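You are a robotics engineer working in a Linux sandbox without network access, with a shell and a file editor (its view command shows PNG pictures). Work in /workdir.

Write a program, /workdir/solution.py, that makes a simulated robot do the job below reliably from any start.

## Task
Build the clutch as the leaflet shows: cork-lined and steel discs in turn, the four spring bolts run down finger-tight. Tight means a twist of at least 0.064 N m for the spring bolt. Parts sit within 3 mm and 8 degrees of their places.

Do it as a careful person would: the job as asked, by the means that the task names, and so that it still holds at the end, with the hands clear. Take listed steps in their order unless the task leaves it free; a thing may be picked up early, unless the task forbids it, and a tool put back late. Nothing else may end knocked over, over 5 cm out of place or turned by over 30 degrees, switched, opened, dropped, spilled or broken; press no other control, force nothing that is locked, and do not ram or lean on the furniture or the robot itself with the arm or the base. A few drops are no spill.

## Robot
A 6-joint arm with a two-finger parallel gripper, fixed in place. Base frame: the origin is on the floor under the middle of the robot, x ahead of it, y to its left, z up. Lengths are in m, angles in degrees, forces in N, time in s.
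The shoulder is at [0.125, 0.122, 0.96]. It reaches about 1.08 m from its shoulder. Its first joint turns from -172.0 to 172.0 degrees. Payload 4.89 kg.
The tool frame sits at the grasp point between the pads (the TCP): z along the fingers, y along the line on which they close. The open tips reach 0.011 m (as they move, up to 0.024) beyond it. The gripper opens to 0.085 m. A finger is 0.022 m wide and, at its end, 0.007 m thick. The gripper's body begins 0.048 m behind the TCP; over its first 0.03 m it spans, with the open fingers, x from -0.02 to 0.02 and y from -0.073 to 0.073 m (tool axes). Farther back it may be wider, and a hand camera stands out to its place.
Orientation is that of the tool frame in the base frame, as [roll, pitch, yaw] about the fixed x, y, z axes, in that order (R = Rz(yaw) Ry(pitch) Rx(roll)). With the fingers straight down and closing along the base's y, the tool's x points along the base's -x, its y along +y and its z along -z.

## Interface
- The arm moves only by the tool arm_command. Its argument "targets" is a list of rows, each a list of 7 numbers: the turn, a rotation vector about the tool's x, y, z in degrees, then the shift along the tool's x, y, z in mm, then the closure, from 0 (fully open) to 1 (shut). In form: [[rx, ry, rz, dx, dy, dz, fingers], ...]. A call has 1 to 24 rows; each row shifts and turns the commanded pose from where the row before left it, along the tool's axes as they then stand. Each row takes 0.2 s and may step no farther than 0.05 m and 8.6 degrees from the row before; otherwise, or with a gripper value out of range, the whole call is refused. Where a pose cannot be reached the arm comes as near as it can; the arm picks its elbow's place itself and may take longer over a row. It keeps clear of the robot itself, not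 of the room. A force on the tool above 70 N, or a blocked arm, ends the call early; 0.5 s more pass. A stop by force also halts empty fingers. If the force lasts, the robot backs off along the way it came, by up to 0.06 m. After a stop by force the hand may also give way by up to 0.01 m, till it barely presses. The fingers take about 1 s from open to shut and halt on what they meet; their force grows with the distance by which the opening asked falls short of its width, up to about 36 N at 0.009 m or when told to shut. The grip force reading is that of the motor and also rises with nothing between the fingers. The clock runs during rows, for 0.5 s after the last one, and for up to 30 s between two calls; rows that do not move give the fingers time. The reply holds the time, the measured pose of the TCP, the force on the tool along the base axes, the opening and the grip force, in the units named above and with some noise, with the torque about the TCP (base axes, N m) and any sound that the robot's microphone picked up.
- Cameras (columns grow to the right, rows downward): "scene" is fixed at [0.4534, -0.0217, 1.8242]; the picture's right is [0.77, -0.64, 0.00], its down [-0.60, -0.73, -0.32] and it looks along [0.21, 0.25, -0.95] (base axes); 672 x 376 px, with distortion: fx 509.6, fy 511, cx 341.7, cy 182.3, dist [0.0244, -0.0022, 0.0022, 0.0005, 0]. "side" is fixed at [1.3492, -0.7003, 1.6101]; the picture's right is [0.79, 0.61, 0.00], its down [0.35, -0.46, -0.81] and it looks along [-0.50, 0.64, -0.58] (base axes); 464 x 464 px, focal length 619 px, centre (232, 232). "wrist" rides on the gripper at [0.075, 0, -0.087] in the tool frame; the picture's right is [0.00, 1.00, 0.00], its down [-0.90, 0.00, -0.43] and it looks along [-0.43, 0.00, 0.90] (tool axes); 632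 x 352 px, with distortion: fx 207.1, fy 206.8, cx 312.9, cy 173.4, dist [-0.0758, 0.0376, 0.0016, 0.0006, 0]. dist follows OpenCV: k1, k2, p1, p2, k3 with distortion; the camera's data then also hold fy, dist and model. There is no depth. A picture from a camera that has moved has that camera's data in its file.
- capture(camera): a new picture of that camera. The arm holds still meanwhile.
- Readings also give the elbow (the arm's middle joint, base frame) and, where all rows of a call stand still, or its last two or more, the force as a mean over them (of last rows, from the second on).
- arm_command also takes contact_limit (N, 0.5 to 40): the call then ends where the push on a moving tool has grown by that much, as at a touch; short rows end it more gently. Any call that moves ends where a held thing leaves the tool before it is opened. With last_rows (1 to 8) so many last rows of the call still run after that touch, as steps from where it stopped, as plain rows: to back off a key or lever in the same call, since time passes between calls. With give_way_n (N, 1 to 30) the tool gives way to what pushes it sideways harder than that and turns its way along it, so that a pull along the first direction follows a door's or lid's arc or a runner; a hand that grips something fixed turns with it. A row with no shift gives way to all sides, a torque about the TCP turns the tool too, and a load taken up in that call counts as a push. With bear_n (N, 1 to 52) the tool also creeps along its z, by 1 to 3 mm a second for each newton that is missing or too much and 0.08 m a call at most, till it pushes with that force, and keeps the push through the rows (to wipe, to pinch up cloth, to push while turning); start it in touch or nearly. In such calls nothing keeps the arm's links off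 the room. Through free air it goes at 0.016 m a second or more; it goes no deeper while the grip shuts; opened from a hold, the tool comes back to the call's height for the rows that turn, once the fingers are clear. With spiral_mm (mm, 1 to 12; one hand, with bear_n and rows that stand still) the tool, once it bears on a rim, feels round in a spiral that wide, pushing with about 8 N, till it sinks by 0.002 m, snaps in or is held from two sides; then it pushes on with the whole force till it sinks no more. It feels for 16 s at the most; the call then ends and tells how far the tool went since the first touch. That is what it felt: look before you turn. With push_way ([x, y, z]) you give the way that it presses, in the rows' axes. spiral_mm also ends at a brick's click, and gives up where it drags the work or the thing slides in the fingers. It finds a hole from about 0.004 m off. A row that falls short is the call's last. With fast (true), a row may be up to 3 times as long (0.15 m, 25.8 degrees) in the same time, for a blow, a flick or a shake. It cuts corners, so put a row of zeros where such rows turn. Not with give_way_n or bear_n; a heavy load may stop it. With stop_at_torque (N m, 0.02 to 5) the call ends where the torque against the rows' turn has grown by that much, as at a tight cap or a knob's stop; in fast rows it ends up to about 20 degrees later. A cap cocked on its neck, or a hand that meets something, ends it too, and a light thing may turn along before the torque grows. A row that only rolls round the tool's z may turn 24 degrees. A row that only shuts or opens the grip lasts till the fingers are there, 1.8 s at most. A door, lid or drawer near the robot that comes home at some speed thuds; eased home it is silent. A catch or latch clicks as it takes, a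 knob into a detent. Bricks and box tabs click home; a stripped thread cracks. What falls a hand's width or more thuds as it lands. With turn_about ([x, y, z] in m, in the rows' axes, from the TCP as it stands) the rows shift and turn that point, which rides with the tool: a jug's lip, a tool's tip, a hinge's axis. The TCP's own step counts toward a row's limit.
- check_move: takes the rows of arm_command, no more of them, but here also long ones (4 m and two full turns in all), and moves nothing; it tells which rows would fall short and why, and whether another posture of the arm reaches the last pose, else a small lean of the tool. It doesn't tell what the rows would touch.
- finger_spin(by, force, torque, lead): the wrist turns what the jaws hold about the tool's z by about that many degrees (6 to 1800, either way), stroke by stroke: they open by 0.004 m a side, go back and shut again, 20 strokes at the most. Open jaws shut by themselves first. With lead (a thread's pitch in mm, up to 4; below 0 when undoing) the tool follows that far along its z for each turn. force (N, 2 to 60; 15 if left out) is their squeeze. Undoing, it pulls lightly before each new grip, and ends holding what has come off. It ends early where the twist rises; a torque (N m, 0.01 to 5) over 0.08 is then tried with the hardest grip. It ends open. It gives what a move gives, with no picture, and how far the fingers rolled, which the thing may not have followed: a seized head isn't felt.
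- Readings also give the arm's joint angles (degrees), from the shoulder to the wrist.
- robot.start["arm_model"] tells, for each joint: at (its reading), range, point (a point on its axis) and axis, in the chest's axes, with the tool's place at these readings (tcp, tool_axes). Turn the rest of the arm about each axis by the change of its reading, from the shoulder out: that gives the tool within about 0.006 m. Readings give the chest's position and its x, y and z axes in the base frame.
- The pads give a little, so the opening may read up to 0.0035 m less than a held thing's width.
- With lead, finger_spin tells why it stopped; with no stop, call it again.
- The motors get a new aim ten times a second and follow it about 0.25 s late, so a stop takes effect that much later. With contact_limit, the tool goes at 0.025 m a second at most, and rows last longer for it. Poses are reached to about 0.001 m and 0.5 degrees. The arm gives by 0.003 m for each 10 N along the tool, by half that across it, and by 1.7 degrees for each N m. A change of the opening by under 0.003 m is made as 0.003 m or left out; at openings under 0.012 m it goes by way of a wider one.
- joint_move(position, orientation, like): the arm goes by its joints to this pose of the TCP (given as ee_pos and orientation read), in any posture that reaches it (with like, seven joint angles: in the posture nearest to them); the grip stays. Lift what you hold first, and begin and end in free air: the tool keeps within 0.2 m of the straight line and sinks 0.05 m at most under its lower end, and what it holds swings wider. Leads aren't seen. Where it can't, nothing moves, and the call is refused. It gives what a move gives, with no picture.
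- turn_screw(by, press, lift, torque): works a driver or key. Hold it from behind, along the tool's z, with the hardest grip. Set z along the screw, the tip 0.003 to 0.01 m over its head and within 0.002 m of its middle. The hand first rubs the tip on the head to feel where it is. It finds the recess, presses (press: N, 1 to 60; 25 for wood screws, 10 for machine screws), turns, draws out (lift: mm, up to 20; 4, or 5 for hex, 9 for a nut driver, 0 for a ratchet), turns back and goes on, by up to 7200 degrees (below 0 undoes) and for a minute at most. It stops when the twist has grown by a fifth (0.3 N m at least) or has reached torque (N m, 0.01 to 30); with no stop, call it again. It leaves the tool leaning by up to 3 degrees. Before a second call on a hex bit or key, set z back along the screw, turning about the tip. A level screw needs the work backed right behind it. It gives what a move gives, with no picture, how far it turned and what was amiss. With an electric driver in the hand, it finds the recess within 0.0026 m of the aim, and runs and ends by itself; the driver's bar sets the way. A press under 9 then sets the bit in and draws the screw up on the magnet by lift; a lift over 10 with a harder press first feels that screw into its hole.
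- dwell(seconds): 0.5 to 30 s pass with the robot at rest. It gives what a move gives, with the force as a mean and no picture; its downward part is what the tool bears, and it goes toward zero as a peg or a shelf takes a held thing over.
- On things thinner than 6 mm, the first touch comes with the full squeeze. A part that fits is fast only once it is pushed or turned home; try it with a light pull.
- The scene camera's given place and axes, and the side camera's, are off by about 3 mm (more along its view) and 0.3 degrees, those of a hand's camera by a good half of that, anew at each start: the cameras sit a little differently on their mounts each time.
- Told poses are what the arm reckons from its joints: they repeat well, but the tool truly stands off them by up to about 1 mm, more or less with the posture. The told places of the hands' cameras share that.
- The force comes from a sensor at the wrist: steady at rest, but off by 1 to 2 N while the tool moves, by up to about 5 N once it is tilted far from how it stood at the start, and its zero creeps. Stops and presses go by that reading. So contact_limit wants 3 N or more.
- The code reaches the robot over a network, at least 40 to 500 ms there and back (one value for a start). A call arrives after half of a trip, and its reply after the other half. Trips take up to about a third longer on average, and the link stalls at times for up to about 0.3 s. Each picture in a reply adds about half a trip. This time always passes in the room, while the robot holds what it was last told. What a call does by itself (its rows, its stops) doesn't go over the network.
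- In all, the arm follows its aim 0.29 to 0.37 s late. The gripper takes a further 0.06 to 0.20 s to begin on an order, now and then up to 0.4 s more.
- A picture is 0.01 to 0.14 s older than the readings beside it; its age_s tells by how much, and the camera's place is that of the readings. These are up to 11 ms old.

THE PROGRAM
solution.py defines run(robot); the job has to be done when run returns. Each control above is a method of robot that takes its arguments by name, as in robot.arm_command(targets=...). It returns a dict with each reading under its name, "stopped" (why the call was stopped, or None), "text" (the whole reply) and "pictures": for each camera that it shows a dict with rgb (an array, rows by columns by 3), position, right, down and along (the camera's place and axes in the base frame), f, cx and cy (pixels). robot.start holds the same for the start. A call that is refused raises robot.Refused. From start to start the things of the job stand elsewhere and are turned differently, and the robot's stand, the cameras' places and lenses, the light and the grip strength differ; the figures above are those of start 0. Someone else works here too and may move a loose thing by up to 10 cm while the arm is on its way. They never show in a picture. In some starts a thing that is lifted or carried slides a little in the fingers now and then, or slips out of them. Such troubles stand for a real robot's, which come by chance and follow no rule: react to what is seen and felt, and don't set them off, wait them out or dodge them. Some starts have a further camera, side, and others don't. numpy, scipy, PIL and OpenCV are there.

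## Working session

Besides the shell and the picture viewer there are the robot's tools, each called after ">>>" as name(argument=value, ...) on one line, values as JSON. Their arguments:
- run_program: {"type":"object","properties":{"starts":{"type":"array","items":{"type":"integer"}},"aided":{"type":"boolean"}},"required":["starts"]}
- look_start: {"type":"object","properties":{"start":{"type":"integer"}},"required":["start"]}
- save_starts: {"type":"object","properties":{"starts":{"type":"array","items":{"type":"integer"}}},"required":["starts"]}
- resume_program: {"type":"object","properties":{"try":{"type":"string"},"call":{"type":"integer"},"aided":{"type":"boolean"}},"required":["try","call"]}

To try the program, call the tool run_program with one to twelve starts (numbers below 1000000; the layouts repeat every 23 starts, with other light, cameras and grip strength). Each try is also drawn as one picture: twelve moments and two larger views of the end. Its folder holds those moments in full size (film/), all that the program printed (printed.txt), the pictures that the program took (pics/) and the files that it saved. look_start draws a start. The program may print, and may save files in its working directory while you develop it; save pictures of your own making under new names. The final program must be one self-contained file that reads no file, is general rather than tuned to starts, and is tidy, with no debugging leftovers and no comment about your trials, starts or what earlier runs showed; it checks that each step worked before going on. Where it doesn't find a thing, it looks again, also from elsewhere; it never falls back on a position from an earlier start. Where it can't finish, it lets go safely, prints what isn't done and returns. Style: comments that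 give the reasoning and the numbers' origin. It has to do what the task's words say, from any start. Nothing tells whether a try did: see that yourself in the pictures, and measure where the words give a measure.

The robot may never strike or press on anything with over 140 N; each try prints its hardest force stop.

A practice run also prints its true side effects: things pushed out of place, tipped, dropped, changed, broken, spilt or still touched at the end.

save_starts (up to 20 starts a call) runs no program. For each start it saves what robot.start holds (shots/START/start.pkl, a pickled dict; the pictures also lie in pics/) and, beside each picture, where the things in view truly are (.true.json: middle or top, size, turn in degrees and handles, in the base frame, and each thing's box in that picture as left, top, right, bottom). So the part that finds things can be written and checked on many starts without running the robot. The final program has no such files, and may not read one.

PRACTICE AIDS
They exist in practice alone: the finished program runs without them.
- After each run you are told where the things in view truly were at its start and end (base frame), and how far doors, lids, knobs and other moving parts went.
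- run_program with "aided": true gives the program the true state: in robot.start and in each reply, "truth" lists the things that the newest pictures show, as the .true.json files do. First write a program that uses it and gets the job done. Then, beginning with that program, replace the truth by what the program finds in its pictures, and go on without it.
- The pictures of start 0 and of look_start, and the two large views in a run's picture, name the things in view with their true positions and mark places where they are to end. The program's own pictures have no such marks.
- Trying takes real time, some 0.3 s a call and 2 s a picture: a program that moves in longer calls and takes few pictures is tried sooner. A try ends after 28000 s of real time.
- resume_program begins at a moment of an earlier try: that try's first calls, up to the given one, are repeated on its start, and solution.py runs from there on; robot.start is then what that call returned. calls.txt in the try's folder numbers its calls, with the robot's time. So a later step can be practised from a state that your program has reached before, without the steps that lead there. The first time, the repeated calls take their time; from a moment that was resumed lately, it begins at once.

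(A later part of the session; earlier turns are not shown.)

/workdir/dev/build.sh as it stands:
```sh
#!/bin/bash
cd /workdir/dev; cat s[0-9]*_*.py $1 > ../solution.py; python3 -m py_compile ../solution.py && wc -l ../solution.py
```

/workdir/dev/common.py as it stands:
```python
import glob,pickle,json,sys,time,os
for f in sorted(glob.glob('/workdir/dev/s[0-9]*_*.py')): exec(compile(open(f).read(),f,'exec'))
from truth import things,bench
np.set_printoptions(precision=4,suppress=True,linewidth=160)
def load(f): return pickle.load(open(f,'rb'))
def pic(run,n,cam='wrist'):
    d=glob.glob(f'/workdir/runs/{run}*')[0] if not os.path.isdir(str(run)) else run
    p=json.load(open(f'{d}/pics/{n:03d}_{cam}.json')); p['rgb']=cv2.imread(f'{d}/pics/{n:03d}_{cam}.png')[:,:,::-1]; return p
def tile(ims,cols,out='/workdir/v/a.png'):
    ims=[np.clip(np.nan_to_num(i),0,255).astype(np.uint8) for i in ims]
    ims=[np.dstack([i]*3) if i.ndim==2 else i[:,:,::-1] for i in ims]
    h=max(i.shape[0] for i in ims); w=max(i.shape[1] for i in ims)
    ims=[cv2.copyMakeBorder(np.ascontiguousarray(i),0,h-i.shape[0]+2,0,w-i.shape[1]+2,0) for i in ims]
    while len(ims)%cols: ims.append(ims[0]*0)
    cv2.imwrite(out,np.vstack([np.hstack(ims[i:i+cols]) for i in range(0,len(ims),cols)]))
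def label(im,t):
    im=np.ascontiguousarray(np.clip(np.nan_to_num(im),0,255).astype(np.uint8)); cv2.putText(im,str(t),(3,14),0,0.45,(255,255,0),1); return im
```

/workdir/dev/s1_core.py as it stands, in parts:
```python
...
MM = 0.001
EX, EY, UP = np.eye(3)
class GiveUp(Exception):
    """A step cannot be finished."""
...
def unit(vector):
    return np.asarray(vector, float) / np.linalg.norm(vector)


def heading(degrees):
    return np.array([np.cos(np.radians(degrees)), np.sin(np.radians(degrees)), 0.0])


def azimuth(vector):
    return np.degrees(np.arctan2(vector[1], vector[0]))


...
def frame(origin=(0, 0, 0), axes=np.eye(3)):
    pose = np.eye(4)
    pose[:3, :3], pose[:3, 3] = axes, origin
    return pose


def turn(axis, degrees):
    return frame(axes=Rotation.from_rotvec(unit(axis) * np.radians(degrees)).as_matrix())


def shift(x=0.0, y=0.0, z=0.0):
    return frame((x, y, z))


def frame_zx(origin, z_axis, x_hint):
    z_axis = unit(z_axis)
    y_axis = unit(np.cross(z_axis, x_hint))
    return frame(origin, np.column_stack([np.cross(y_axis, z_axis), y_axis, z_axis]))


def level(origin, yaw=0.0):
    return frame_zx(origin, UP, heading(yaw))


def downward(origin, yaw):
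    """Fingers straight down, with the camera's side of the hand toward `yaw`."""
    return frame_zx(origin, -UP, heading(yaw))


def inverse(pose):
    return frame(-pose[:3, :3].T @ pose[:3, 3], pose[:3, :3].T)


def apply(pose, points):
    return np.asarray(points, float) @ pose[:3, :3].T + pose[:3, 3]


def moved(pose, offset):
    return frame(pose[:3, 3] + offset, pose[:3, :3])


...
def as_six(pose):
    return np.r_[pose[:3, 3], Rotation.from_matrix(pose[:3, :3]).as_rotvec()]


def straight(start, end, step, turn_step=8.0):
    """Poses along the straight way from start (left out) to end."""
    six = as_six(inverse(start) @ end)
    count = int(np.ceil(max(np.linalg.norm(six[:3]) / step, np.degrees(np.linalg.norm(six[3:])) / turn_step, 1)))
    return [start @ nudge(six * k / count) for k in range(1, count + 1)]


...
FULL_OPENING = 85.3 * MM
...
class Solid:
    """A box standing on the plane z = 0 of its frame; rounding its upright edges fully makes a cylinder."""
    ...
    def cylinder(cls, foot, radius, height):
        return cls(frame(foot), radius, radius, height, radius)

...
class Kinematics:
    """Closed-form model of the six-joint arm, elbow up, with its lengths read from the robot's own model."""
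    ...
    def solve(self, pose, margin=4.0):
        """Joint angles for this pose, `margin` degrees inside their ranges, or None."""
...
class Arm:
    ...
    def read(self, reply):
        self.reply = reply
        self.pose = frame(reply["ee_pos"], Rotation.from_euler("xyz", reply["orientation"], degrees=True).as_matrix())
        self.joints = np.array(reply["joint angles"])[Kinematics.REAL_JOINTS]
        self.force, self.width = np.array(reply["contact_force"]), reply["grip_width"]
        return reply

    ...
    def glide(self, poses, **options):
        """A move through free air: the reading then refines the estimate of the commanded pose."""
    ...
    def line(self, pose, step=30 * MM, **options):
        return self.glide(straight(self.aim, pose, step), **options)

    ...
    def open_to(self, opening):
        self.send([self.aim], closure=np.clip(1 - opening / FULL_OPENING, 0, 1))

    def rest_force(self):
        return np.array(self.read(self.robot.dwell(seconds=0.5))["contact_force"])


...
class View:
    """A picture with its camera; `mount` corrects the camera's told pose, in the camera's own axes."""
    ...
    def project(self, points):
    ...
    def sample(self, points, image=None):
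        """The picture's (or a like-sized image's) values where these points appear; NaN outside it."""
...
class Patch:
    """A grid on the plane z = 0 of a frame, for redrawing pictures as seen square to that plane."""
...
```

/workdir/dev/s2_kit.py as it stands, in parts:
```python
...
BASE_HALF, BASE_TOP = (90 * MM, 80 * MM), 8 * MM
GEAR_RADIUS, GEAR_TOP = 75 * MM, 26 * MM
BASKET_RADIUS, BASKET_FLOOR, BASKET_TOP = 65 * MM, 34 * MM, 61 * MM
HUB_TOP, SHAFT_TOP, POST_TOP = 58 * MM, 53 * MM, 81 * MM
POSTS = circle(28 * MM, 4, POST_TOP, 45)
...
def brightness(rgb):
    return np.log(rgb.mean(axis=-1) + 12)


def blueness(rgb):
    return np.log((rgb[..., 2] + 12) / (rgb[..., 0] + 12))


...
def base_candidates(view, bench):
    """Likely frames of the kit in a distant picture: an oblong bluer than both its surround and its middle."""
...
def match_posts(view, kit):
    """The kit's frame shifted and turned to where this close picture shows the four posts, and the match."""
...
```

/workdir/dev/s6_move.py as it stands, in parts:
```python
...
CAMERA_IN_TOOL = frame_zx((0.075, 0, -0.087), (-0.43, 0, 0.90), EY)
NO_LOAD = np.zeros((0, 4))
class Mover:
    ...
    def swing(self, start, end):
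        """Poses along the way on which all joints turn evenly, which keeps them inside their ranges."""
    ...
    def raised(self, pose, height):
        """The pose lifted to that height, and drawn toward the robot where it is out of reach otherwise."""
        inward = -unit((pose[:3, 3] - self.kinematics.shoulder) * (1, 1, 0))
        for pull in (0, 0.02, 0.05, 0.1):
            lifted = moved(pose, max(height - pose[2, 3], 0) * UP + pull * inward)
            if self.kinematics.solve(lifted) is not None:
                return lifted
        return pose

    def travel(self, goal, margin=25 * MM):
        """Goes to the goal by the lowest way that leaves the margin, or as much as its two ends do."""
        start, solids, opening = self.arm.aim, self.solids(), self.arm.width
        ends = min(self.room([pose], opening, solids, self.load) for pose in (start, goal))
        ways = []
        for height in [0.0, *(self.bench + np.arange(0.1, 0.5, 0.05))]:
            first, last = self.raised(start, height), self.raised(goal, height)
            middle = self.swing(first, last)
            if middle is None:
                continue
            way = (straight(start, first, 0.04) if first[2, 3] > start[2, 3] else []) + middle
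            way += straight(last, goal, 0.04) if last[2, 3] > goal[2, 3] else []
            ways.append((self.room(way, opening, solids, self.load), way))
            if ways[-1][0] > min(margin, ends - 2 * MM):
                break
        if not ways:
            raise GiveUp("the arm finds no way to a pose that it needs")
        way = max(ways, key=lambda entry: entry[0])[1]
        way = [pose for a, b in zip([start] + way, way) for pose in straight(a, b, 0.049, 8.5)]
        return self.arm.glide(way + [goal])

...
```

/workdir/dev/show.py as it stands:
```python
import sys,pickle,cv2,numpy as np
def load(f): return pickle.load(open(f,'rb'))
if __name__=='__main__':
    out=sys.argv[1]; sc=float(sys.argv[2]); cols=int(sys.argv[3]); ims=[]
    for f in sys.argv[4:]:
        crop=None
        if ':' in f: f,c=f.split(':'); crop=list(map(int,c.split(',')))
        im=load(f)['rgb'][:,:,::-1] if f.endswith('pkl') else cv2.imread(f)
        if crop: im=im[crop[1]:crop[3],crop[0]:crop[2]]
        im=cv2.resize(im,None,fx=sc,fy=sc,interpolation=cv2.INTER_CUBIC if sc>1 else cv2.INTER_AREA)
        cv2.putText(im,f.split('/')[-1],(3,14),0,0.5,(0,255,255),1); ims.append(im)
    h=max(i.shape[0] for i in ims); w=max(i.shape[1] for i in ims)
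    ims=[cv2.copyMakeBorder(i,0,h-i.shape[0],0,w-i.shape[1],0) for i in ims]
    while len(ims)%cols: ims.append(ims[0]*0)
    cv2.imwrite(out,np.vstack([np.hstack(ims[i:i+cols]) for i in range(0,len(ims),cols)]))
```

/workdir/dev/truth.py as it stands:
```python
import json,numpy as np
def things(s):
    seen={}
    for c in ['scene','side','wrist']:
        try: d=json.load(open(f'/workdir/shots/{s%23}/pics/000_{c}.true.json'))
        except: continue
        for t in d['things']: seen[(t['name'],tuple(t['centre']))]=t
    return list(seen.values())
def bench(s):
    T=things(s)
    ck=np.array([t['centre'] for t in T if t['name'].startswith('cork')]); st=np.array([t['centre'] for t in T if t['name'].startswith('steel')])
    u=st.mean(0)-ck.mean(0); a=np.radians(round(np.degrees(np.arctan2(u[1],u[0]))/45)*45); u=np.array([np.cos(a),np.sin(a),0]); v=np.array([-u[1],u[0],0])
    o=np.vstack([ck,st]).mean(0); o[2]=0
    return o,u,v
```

View /workdir/v/a.png

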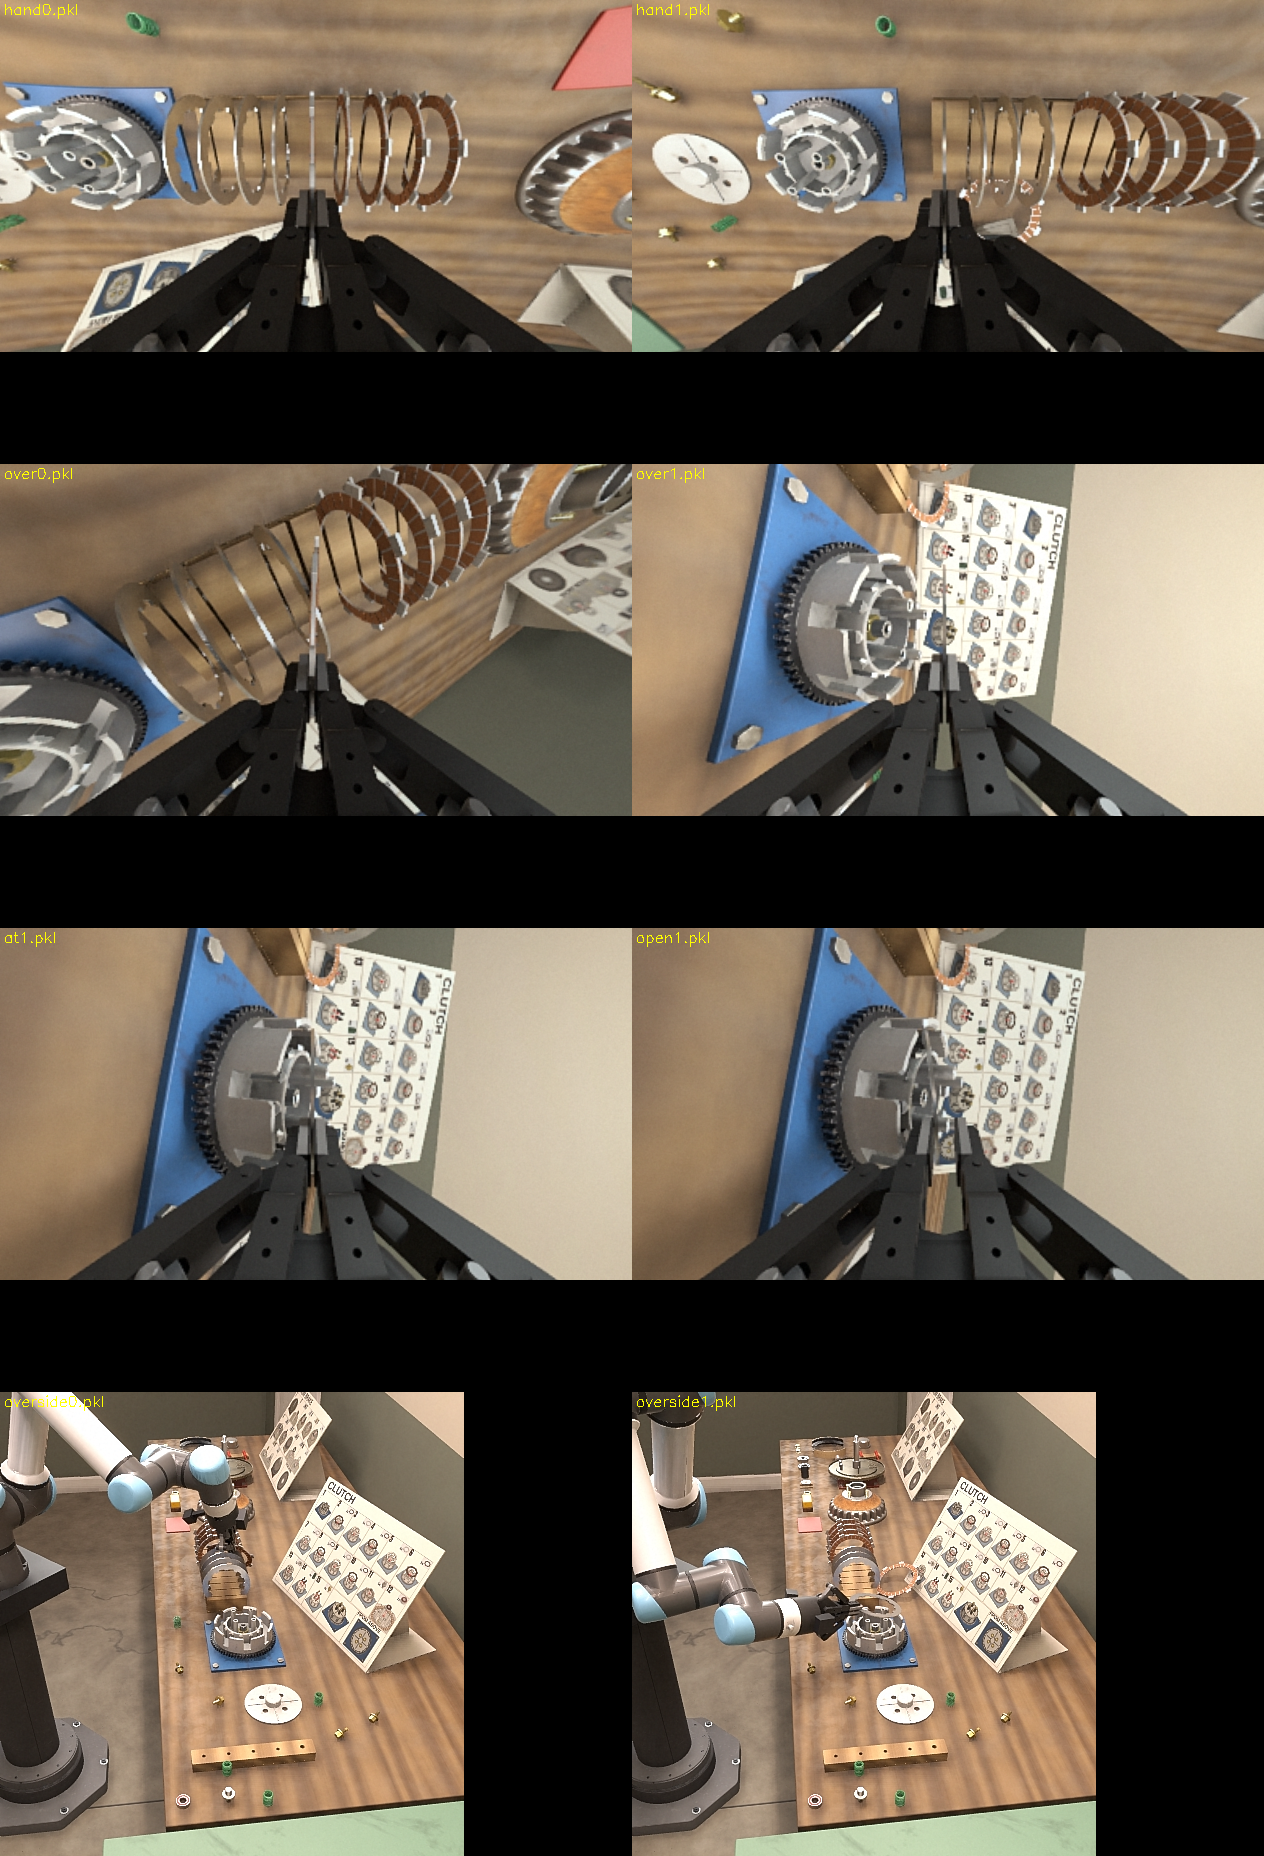

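View /workdir/v/b.png

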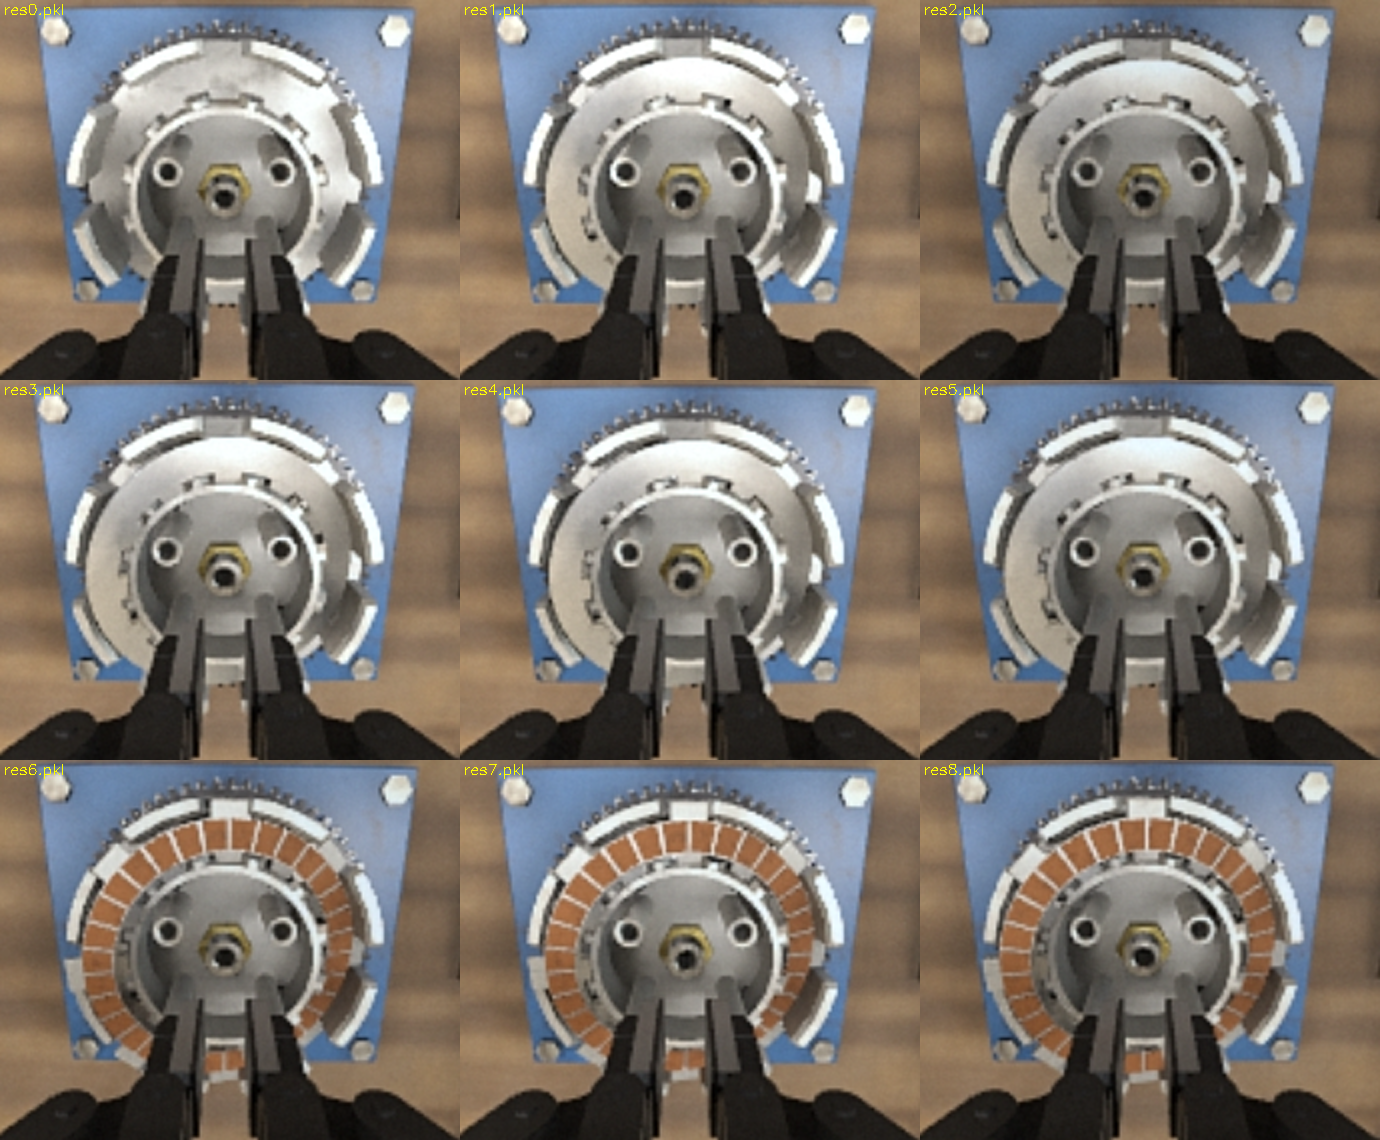

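```bash
cd /workdir; python3 dev/show.py v/a.png 0.62 4 $(for s in $(seq 0 22); do echo shots/$s/pics/000_scene.png; done); cat > dev/t_where.py <<'E'
from common import *
import collections
D=collections.defaultdict(list)
for s in range(23):
    o,u,v=bench(s); k=o+.271*u+.018*v
    for t in things(s):
        d=np.array(t['centre'])-k
        D[t['name']].append((d@u,d@v,t['centre'][2],s))
for n,l in D.items():
    l=np.array(l); print(n,len(l),'u',l[:,0].min().round(3),l[:,0].max().round(3),'v',l[:,1].min().round(3),l[:,1].max().round(3),'z',l[:,2].min(),l[:,2].max())
for s in range(23):
    o,u,v=bench(s); k=o+.271*u+.018*v
    st=load(f'/workdir/shots/{s}/start.pkl'); K=Kinematics(st)
    d=K.shoulder-k
    print(s,k[:2].round(3),'shoulder in kit',round(d@u,3),round(d@v,3),round(K.shoulder[2],3),'tcp',st['ee_pos'],list(st['pictures']),st['pictures']['scene']['position'])
E
cd dev; python3 t_where.py
```

```text
cork-lined disc 115 u -0.392 -0.27 v -0.019 -0.017 z 0.819 0.819
steel disc 92 u -0.241 -0.151 v -0.019 -0.017 z 0.818 0.818
push piece 23 u -0.055 0.431 v -0.144 0.2 z 0.76 0.765
release bearing 23 u -0.145 0.43 v -0.161 0.141 z 0.754 0.754
pressure plate 23 u 0.149 0.295 v -0.039 0.229 z 0.76 0.76
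clutch spring 92 u -0.218 0.445 v -0.185 0.211 z 0.763 0.763
0 [0.682 0.2  ] shoulder in kit -0.298 -0.581 0.96 tcp [0.5132, -0.0907, 1.0344] ['scene', 'wrist', 'side'] [ 0.4534 -0.0217  1.8242]
1 [0.717 0.235] shoulder in kit -0.298 -0.631 0.96 tcp [0.3647, 0.2628, 1.0471] ['scene', 'wrist', 'side'] [ 0.6415 -0.1473  1.8124]
2 [ 0.553 -0.399] shoulder in kit 0.067 -0.631 0.96 tcp [0.3715, -0.4031, 1.1214] ['scene', 'wrist', 'side'] [ 0.6567 -0.5018  1.8685]
3 [0.682 0.27 ] shoulder in kit -0.249 -0.631 0.96 tcp [0.5542, -0.0834, 1.1245] ['scene', 'wrist', 'side'] [ 0.5645 -0.1328  1.8526]
4 [0.682 0.2  ] shoulder in kit -0.298 -0.581 0.96 tcp [0.3511, 0.2789, 1.0661] ['scene', 'wrist', 'side'] [0.4485 0.0202 1.8311]
5 [0.682 0.341] shoulder in kit -0.199 -0.681 0.96 tcp [0.594, 0.1931, 1.1203] ['scene', 'wrist', 'side'] [0.9359 0.6379 2.1468]
6 [ 0.553 -0.258] shoulder in kit 0.166 -0.531 0.96 tcp [0.4691, -0.3367, 1.1183] ['scene', 'wrist', 'side'] [0.4748 0.1034 1.8049]
7 [0.752 0.2  ] shoulder in kit -0.349 -0.631 0.96 tcp [0.3016, 0.332, 1.0635] ['scene', 'wrist', 'side'] [0.5428 0.0215 1.8499]
8 [0.576 0.306] shoulder in kit -0.149 -0.581 0.96 tcp [0.3356, 0.3749, 1.1006] ['scene', 'wrist', 'side'] [ 0.5875 -0.0992  1.8186]
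9 [0.646 0.306] shoulder in kit -0.199 -0.631 0.96 tcp [0.5758, 0.1159, 1.0398] ['scene', 'wrist', 'side'] [ 0.3981 -0.0562  2.1789]
10 [0.646 0.306] shoulder in kit -0.199 -0.631 0.96 tcp [0.5197, 0.1693, 1.041] ['scene', 'wrist', 'side'] [0.6984 0.4085 1.8596]
11 [0.646 0.235] shoulder in kit -0.249 -0.581 0.96 tcp [0.586, -0.151, 1.0271] ['scene', 'wrist', 'side'] [0.4173 0.0835 1.8701]
12 [0.646 0.164] shoulder in kit -0.299 -0.531 0.96 tcp [0.5607, 0.0097, 1.0985] ['scene', 'wrist', 'side'] [0.4972 0.1001 1.8769]
13 [0.646 0.306] shoulder in kit -0.199 -0.631 0.96 tcp [0.4023, 0.2948, 1.1205] ['scene', 'wrist', 'side'] [0.5985 0.0159 1.8468]
14 [0.646 0.235] shoulder in kit -0.249 -0.581 0.96 tcp [0.292, 0.4856, 1.0433] ['scene', 'wrist', 'side'] [ 0.4377 -0.0449  1.8189]
15 [0.682 0.341] shoulder in kit -0.198 -0.68 0.96 tcp [0.5605, -0.0033, 1.0339] ['scene', 'wrist', 'side'] [0.6074 0.1405 1.8748]
16 [0.646 0.235] shoulder in kit -0.248 -0.581 0.96 tcp [0.5131, 0.1438, 1.0562] ['scene', 'wrist', 'side'] [0.0937 0.0838 2.1679]
17 [0.611 0.2  ] shoulder in kit -0.248 -0.531 0.96 tcp [0.4612, 0.3328, 1.1261] ['scene', 'wrist', 'side'] [0.5568 0.4026 2.1689]
18 [0.646 0.376] shoulder in kit -0.148 -0.681 0.96 tcp [0.5088, 0.1388, 1.0976] ['scene', 'wrist', 'side'] [0.5806 0.093  1.8585]
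19 [0.682 0.2  ] shoulder in kit -0.299 -0.58 0.96 tcp [0.3942, 0.339, 1.1279] ['scene', 'wrist', 'side'] [ 0.5207 -0.2908  2.1289]
20 [0.682 0.412] shoulder in kit -0.148 -0.731 0.96 tcp [0.3251, 0.352, 1.0284] ['scene', 'wrist', 'side'] [ 0.4229 -0.0029  1.7977]
21 [0.682 0.341] shoulder in kit -0.199 -0.681 0.96 tcp [0.4612, 0.1341, 1.12] ['scene', 'wrist', 'side'] [0.4408 0.1968 1.8765]
22 [0.682 0.27 ] shoulder in kit -0.249 -0.631 0.96 tcp [0.5962, -0.0363, 1.0221] ['scene', 'wrist', 'side'] [ 0.7219 -0.1399  1.8285]
```

View /workdir/v/a.png

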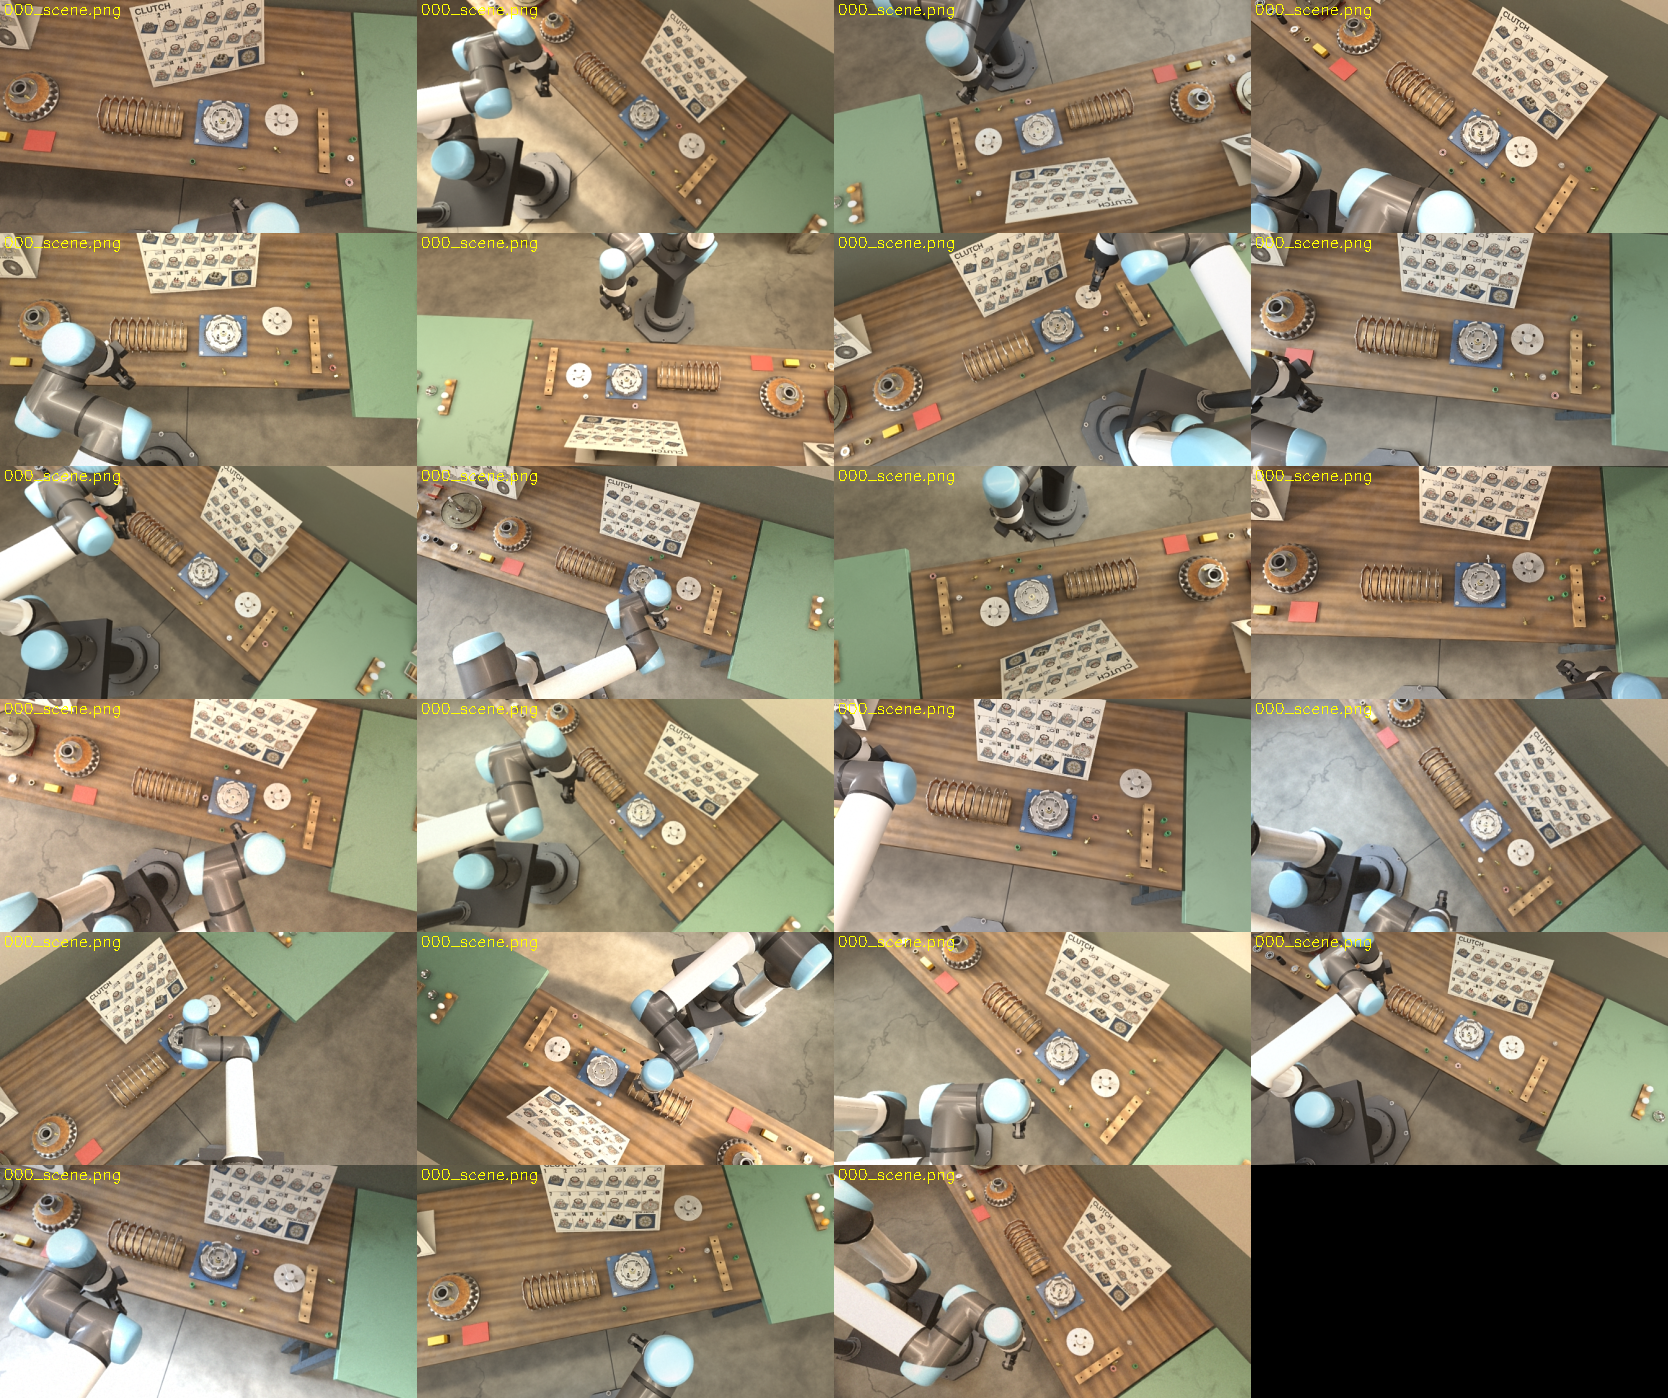

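```bash
cd /workdir/dev; python3 - <<'E'
from common import *
st=load('/workdir/shots/0/start.pkl'); K=Kinematics(st); print(K.limits)
print([k for k in st])
print(st['text'][:1500])
E
cat > s3_fixtures.py <<'E'


# ---------------------------------------------------------------- the leaflet, the rack and the block

LEAFLET_HALF, LEAFLET_LENGTH, LEAFLET_FOOT, LEAFLET_LEAN = 211 * MM, 300 * MM, 10 * MM, 30.0


def leaflet_sheet(foot):
    """The sheet's frame, z up along it and y into its stand, from a level frame under its lower edge."""
    return foot @ shift(z=LEAFLET_FOOT) @ turn(EX, -LEAFLET_LEAN)


def find_leaflet(views, kit):
    """The level frame under the leaflet's lower edge: along its outline, paper lies inside and wood outside."""
    def outline(inset):
        bottom = [(x, 0, inset) for x in np.linspace(-0.19, 0.19, 14)]
        sides = [(side * (LEAFLET_HALF - inset), 0, z) for side in (-1, 1) for z in np.linspace(0.02, 0.2, 7)]
        return apply(leaflet_sheet(frame()), bottom + sides)

    def score(places, yaw, gap):
        total = 0
        for view, paper in zip(views, papers):
            inside, outside = (view.sample(apply(kit, places[:, None] + apply(turn(UP, yaw), outline(inset))), paper)
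                               for inset in (gap, -gap))
            total = total + np.clip(np.nan_to_num(inside - outside), -0.6, 0.6).mean(axis=1)
        return total / len(views)

    papers = [cv2.GaussianBlur(brightness(view.rgb) + blueness(view.rgb), (0, 0), 1) for view in views]
    places = Patch(shift(y=0.1), 0.45, 0.35, 10 * MM).points.reshape(-1, 3)
    yaws = np.arange(-45, 46, 3)
    scores = np.array([score(places, yaw, 7 * MM) for yaw in yaws])
    best = np.unravel_index(np.argmax(scores), scores.shape)
    places, yaws = Patch(frame(places[best[1]]), 0.012, 0.012, 1.5 * MM).points.reshape(-1, 3), yaws[best[0]] + np.arange(-3, 3.1, 0.5)
    scores = np.array([score(places, yaw, 3 * MM) for yaw in yaws])
    best = np.unravel_index(np.argmax(scores), scores.shape)
    return kit @ level(places[best[1]], yaws[best[0]]), scores[best]
E
cat > t_leaf.py <<'E'
from common import *
ims=[]
for s in range(23):
    o,u,v=bench(s); kit=level(o+.271*u+.018*v+.75*UP,azimuth(u))
    st=load(f'/workdir/shots/{s}/start.pkl'); V=View(st['pictures']['scene'])
    t=time.time(); L,sc=find_leaflet([V],kit); l=inverse(kit)@L
    print(s,l[:2,3].round(3),round(azimuth(l[:3,0]),1),round(sc,2),round(time.time()-t,1))
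    im=V.rgb.astype(np.uint8).copy()
    P=V.project(apply(leaflet_sheet(L),[(-.211,0,0),(.211,0,0),(.211,0,.3),(-.211,0,.3)]))
    cv2.polylines(im,[P.round().astype(np.int32)],True,(255,0,0),2); ims.append(label(cv2.resize(im,None,fx=.45,fy=.45,interpolation=cv2.INTER_AREA),s))
tile(ims,5)
E
python3 t_leaf.py
```

```text
[[-170.  170.]
 [ -95.  112.]
 [   2.  164.]
 [ -66.  273.]
 [-170.  170.]
 [-175.  175.]]
['stopped', 'text', 'time', 'ee_pos', 'orientation', 'contact_force', 'wrist_torque', 'grip_width', 'grip_force', 'joint angles', 'elbow', 'chest position', 'chest axes', 'pictures', 'arm_model']
time: 0.0
ee_pos: [0.5132, -0.0907, 1.0344]
orientation: [-179.9, -0.1, 179.8]
contact_force: [0.0, 0.0, 0.0]
wrist_torque: [0.0, 0.0, 0.0]
grip_width: 0.0853
grip_force: 0.1
joint angles: [-28.1, -4.6, 0.0, 110.5, 105.8, 90.1, -27.9]
elbow: [0.033, 0.0221, 1.3842]
chest position: [-0.0001, -0.0001, 0.96]
chest axes: [[1.0, 0.0, 0.0], [0.0, 1.0, 0.0], [0.0, 0.0, 1.0]]
0 [-0.061  0.187] 18.5 0.6 1.5
1 [-0.015  0.18 ] -6.0 0.53 1.4
2 [-0.062  0.153] -6.0 0.47 1.5
3 [0.002 0.188] -4.0 0.6 1.5
4 [-0.081  0.183] 5.5 0.57 1.5
5 [-0.019  0.167] -1.5 0.39 1.5
6 [-0.062  0.203] 4.0 0.59 1.6
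7 [-0.084  0.164] -3.5 0.6 1.5
8 [-0.004  0.207] -5.5 0.46 1.6
9 [-0.068  0.194] 0.0 0.57 1.5
10 [-0.044  0.17 ] 11.0 0.46 1.6
11 [-0.03   0.213] -8.5 0.6 1.6
12 [-0.033  0.206] -7.5 0.54 1.5
13 [0.053 0.196] 13.0 0.49 1.3
14 [-0.084  0.169] -2.5 0.6 1.4
15 [0.04  0.169] -2.0 0.52 1.3
16 [-0.015  0.192] 4.5 0.53 1.3
17 [-0.03   0.192] -3.0 0.52 1.3
18 [-0.038  0.202] 11.0 0.55 1.3
19 [0.01  0.187] 11.0 0.55 1.3
20 [0.103 0.172] 2.0 0.59 1.3
21 [-0.064  0.19 ] -10.0 0.6 1.4
22 [0.008 0.174] 7.0 0.53 1.5
```

View /workdir/v/a.png

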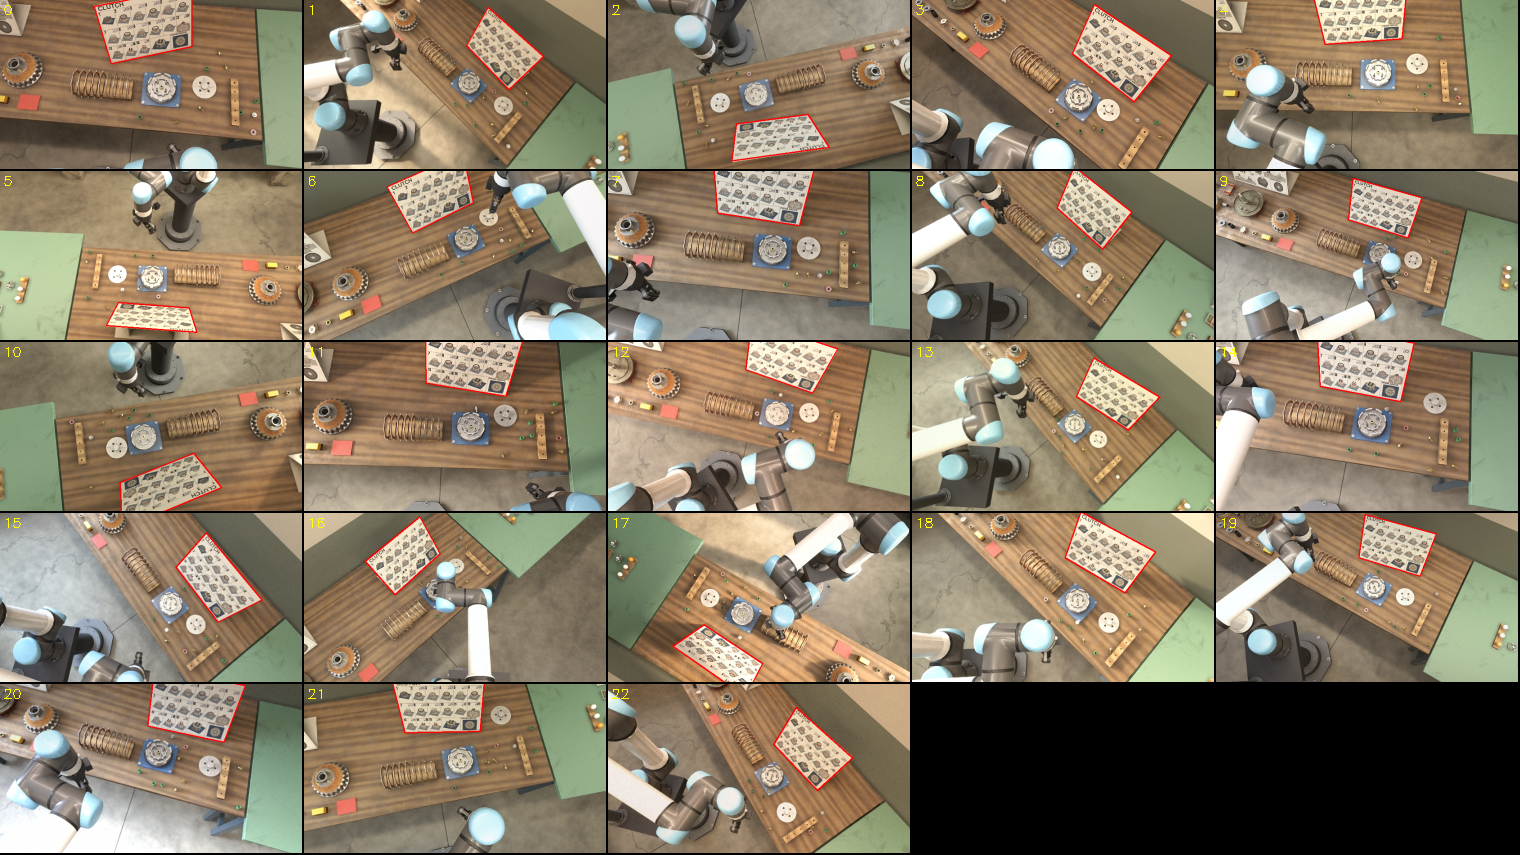

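```bash
cd /workdir/dev; python3 - <<'E'
import re
s=open('s6_move.py').read()
i=s.index('    def travel(')
s=s[:i]+'''    def plan(self, start, goal, margin):
        """The lowest way that leaves the margin, or as much as its two ends do; None if every way collides."""
        solids, opening = self.solids(), self.arm.width
        ends = min(self.room([pose], opening, solids, self.load) for pose in (start, goal))
        ways = []
        for height in [0.0, *(self.bench + np.arange(0.1, 0.56, 0.05))]:
            first, last = self.raised(start, height), self.raised(goal, height)
            middle = self.swing(first, last)
            if middle is None or (height and first is start and last is goal):
                continue
            way = (straight(start, first, 0.03) if first is not start else []) + middle
            way += straight(last, goal, 0.03) if last is not goal else []
            finely = [pose for a, b in zip([start] + way, way) for pose in straight(a, b, 0.015, 8.5)]
            ways.append((self.room(finely, opening, solids, self.load), way))
            if ways[-1][0] > min(margin, ends - 1 * MM):
                break
        room, way = max(ways, key=lambda entry: entry[0], default=(-1, None))
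        if room < min(2 * MM, max(ends, -5 * MM) - 1 * MM):
            return None
        return [pose for a, b in zip([start] + way, way) for pose in straight(a, b, 0.049, 8.5)]

    def travel(self, goal, margin=25 * MM):
        for _ in range(3):
            way = self.plan(self.arm.aim, goal, margin)
            if way is None:
                raise GiveUp("the arm finds no free way to a pose that it needs")
            stopped = self.arm.glide(way + [goal])
            self.check_grip()
            if not stopped:
                return
        raise GiveUp(f"the arm is stopped again and again: {stopped}")

    def check_grip(self):
        if self.arm.holding and self.arm.width < 1 * MM:
            raise Lost

    def easiest(self, poses, opening, margin=10 * MM, solids=None, load=NO_LOAD):
        """Of the poses that leave the margin, the one that the joints reach with least turning; None if none does."""
        solids = self.solids() if solids is None else solids
        reachable = [(pose, joints) for pose in poses if (joints := self.kinematics.solve(pose)) is not None]
        reachable.sort(key=lambda entry: np.linalg.norm((entry[1] - self.arm.joints) * (1, 1, 1, 1, 1, 0.5)))
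        return next((pose for pose, _ in reachable if self.room([pose], opening, solids, load) > margin), None)

    def capture(self, camera="wrist"):
        picture = self.robot.capture(camera=camera)["pictures"][camera]
        return View(picture, self.mount if camera == "wrist" else np.eye(4))

    def look(self, target, distance, yaw, slant=15.0, leeway=30.0):
        """A picture of the target from about that side, or None where the hand has no room for it."""
        for farther, aside in itertools.product((0, 0.04, 0.08), np.linspace(0, leeway, 4)):
            poses = [camera_pose(target, distance + farther, yaw + side, slant) for side in (-aside, aside)]
            pose = self.easiest(poses, self.arm.width, 20 * MM, load=self.load)
            if pose is not None and self.plan(self.arm.aim, pose, 25 * MM) is not None:
                self.travel(pose)
                return self.capture()
        return None


def camera_pose(target, distance, yaw, slant):
    """The tool pose at which the camera sees the target from the side `yaw`, `slant` degrees off the plumb line.

    The fingers fill the picture's lower half, so the target is put 12 degrees above its middle.
    """
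    back = np.cos(np.radians(slant)) * UP + np.sin(np.radians(slant)) * heading(yaw)
    return frame_zx(target + distance * back, -back, heading(yaw - 90)) @ turn(EX, -12) @ inverse(CAMERA_IN_TOOL)
'''
s=s.replace('''        inward = -unit((pose[:3, 3] - self.kinematics.shoulder) * (1, 1, 0))
        for pull in (0, 0.02, 0.05, 0.1):
            lifted = moved(pose, max(height - pose[2, 3], 0) * UP + pull * inward)
''','''        inward = -unit((pose[:3, 3] - self.kinematics.shoulder) * (1, 1, 0))
        for pull in (0, 0.02, 0.05, 0.1) if height > pose[2, 3] else ():
            lifted = moved(pose, (height - pose[2, 3]) * UP + pull * inward)
''')
open('s6_move.py','w').write(s)
E
cat > s7_survey.py <<'E'


# ---------------------------------------------------------------- finding out where everything stands

class Surveyor(Mover):
    """Finds the kit and what stands round it, and calibrates the hand's camera on it."""

    def __init__(self, robot):
        super().__init__(robot)
        self.kit = self.leaflet = None

    def fixtures(self):
        if self.leaflet is None:  # nothing is known yet but that the leaflet is the tallest thing on the bench
            return [Solid(frame((0, 0, self.bench)), 2, 2, 0.265)]
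        foot = self.kit[:3, 3]
        return [Solid(self.kit, *BASE_HALF, BASE_TOP), Solid.cylinder(foot, GEAR_RADIUS, GEAR_TOP),
                Solid.cylinder(foot, BASKET_RADIUS, BASKET_TOP), Solid.cylinder(foot, 33 * MM, POST_TOP),
                Solid(leaflet_sheet(self.leaflet) @ shift(y=0.1), LEAFLET_HALF, 0.1, LEAFLET_LENGTH),
                Solid(self.kit @ shift(-.271, -.018), .135, .064, .132), Solid(self.kit @ shift(.346, -.03), .017, .112, .03)]

    def solids(self):
        return self.fixtures()

    def toward_robot(self, point):
        return azimuth(self.kinematics.shoulder - point)

    def find_kit(self):
        """Looks for the blue base from afar, with the arm swung aside where it hides it, and confirms it from above."""
        self.arm.open_to(FULL_OPENING)
        self.arm.line(self.raised(self.arm.aim, self.bench + 0.36))
        home = self.arm.joints
        for aside in (0, 40, -40, 80, -80):
            if aside:
                self.travel(self.kinematics.pose(home + (aside, 0, 0, 0, 0, 0)))
            views = [self.capture(camera) for camera in self.robot.start["pictures"]]
            guesses = sorted((found for view in views for found in base_candidates(view, self.bench)), key=lambda f: -f[0])
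            for _, guess in guesses[:3]:
                above = self.look(guess[:3, 3], 0.45, self.toward_robot(guess[:3, 3]), leeway=90)
                for _, kit in base_candidates(above, self.bench) if above else []:
                    if np.linalg.norm(kit[:3, 3] - guess[:3, 3]) < 0.06:
                        faces_robot = (kit[:3, 3] - self.kinematics.shoulder) @ kit[:3, 1] > 0
                        self.kit = kit if faces_robot else kit @ turn(UP, 180)
                        return [above, self.capture("scene")]
        raise GiveUp("the clutch basket is nowhere to be seen")

    def survey(self):
        views = self.find_kit()
        ahead = azimuth(self.kit[:3, 1])
        views += [view for side in (-90, 90) if (view := self.look(apply(self.kit, (0, 0.1, 0)), 0.45, ahead + side, leeway=60))]
        self.leaflet, match = find_leaflet(views, self.kit)
        if match < 0.15:
            raise GiveUp("the leaflet, which the arm has to keep clear of, is not to be made out")
        self.calibrate()

    def calibrate(self):
        """Views from all round fix the camera's mount across the tool; near, far and slanting ones fix it along it."""
        views, front = [], azimuth(-self.kit[:3, 1])
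        for distance, side, slant in [(0.17, 90, 12), (0.16, 135, 15), (0.17, 45, 40), (0.25, 0, 12), (0.16, 0, 0),
                                      (0.17, -45, 40), (0.17, -90, 12), (0.16, -135, 15)]:
            view = self.look(apply(self.kit, (0, 0, POST_TOP)), distance, front + side, slant)
            if view is not None:
                match, kit = match_posts(view, self.kit)
                if match > 0.6:
                    views.append(view)
                    self.kit = kit
        if len(views) < 4:
            raise GiveUp("the four posts of the hub are not to be made out")
        self.mount, self.kit, error = calibrate(views, self.kit)
        print("cal", len(views), round(error, 3), (as_six(self.mount) * 1000).round(1), self.kit[:3, 3].round(4), round(azimuth(self.kit[:3, 0]), 2))
E
cat > x_base.py <<'E'


import pickle, inspect
class Log:
    def __init__(s, robot):
        s.r = robot; s.start = robot.start; s.Refused = robot.Refused; s.n = 0; s.tag = ''; s.truth = robot.start.get('truth', []); s.last = robot.start
    def capture(s, camera):
        r = s.r.capture(camera=camera); s.n += 1; s.truth = r.get('truth', [])
        names = [f.function for f in inspect.stack()[1:7] if f.function not in ('capture', '<listcomp>', '<genexpr>')]
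        p = dict(r['pictures'][camera]); p['truth'] = s.truth; p['who'] = names; p['tag'] = s.tag; p['width'] = r['grip_width']
        p['ee'] = (r['ee_pos'], r['orientation']); p['camera'] = camera
        if getattr(s, 'job', None) is not None: p['mount'] = s.job.mount; p['kit'] = s.job.kit
        pickle.dump(p, open(f'c{s.n:03d}_{s.tag}.pkl', 'wb'))
        return r
    def __getattr__(s, k):
        f = getattr(s.r, k)
        def g(**a):
            r = f(**a); s.last = r
            open('calls.log', 'a').write(f"{r['time']:.1f} {s.tag} {k} {({x: y for x, y in a.items() if x != 'targets'})} rows {len(a.get('targets', []))} | " + r['text'].replace('\n', '; ') + '\n')
            return r
        return g
E
cat > x_survey.py <<'E'

def run(robot):
    L=Log(robot); m=L.job=Surveyor(L); a=m.arm; L.tag='find'
    m.survey()
    l=inverse(m.kit)@m.leaflet; print('leaflet',l[:2,3].round(3),round(azimuth(l[:3,0]),1))
    front=azimuth(-m.kit[:3,1])
    L.tag='rack'
    for u,side,sl,d in [(-.2,0,12,.2),(-.34,0,12,.2),(-.27,-60,35,.28),(-.27,60,35,.28)]:
        m.look(apply(m.kit,(u,-.018,.09)),d,front+side,sl)
    L.tag='parts'
    for u,v in [(-.2,.15),(-.2,-.12),(.05,-.12),(.3,-.12),(.3,.02),(.3,.16),(.05,.12)]:
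        if m.look(apply(m.kit,(u,v,0)),.33,front,15,leeway=60) is None: print('no view',u,v)
    L.tag='touch'
    a.open_to(0)
    for k in (2,3):
        P=downward(apply(m.kit,POSTS[k])+24*MM*UP,front)
        m.travel(moved(P,0.02*UP)); a.line(moved(P,0.005*UP)); f0=a.rest_force()
        st=a.line(moved(P,-0.006*UP),step=1*MM,contact_limit=3); z1=a.pose[2,3]; f1=a.rest_force()
        print('touch',bool(st),round(z1-0.024,4),round(a.pose[2,3]-0.024,4),(f1-f0).round(1), 'cal',round(m.kit[2,3]+POST_TOP,4))
        a.line(moved(P,0.02*UP))
E
sed -i 's|cat s\[0-9\]\*_\*.py $1|cat s[0-9]*_*.py "$@"|' build.sh; ./build.sh x_base.py x_survey.py
```

```text
742 ../solution.py
```

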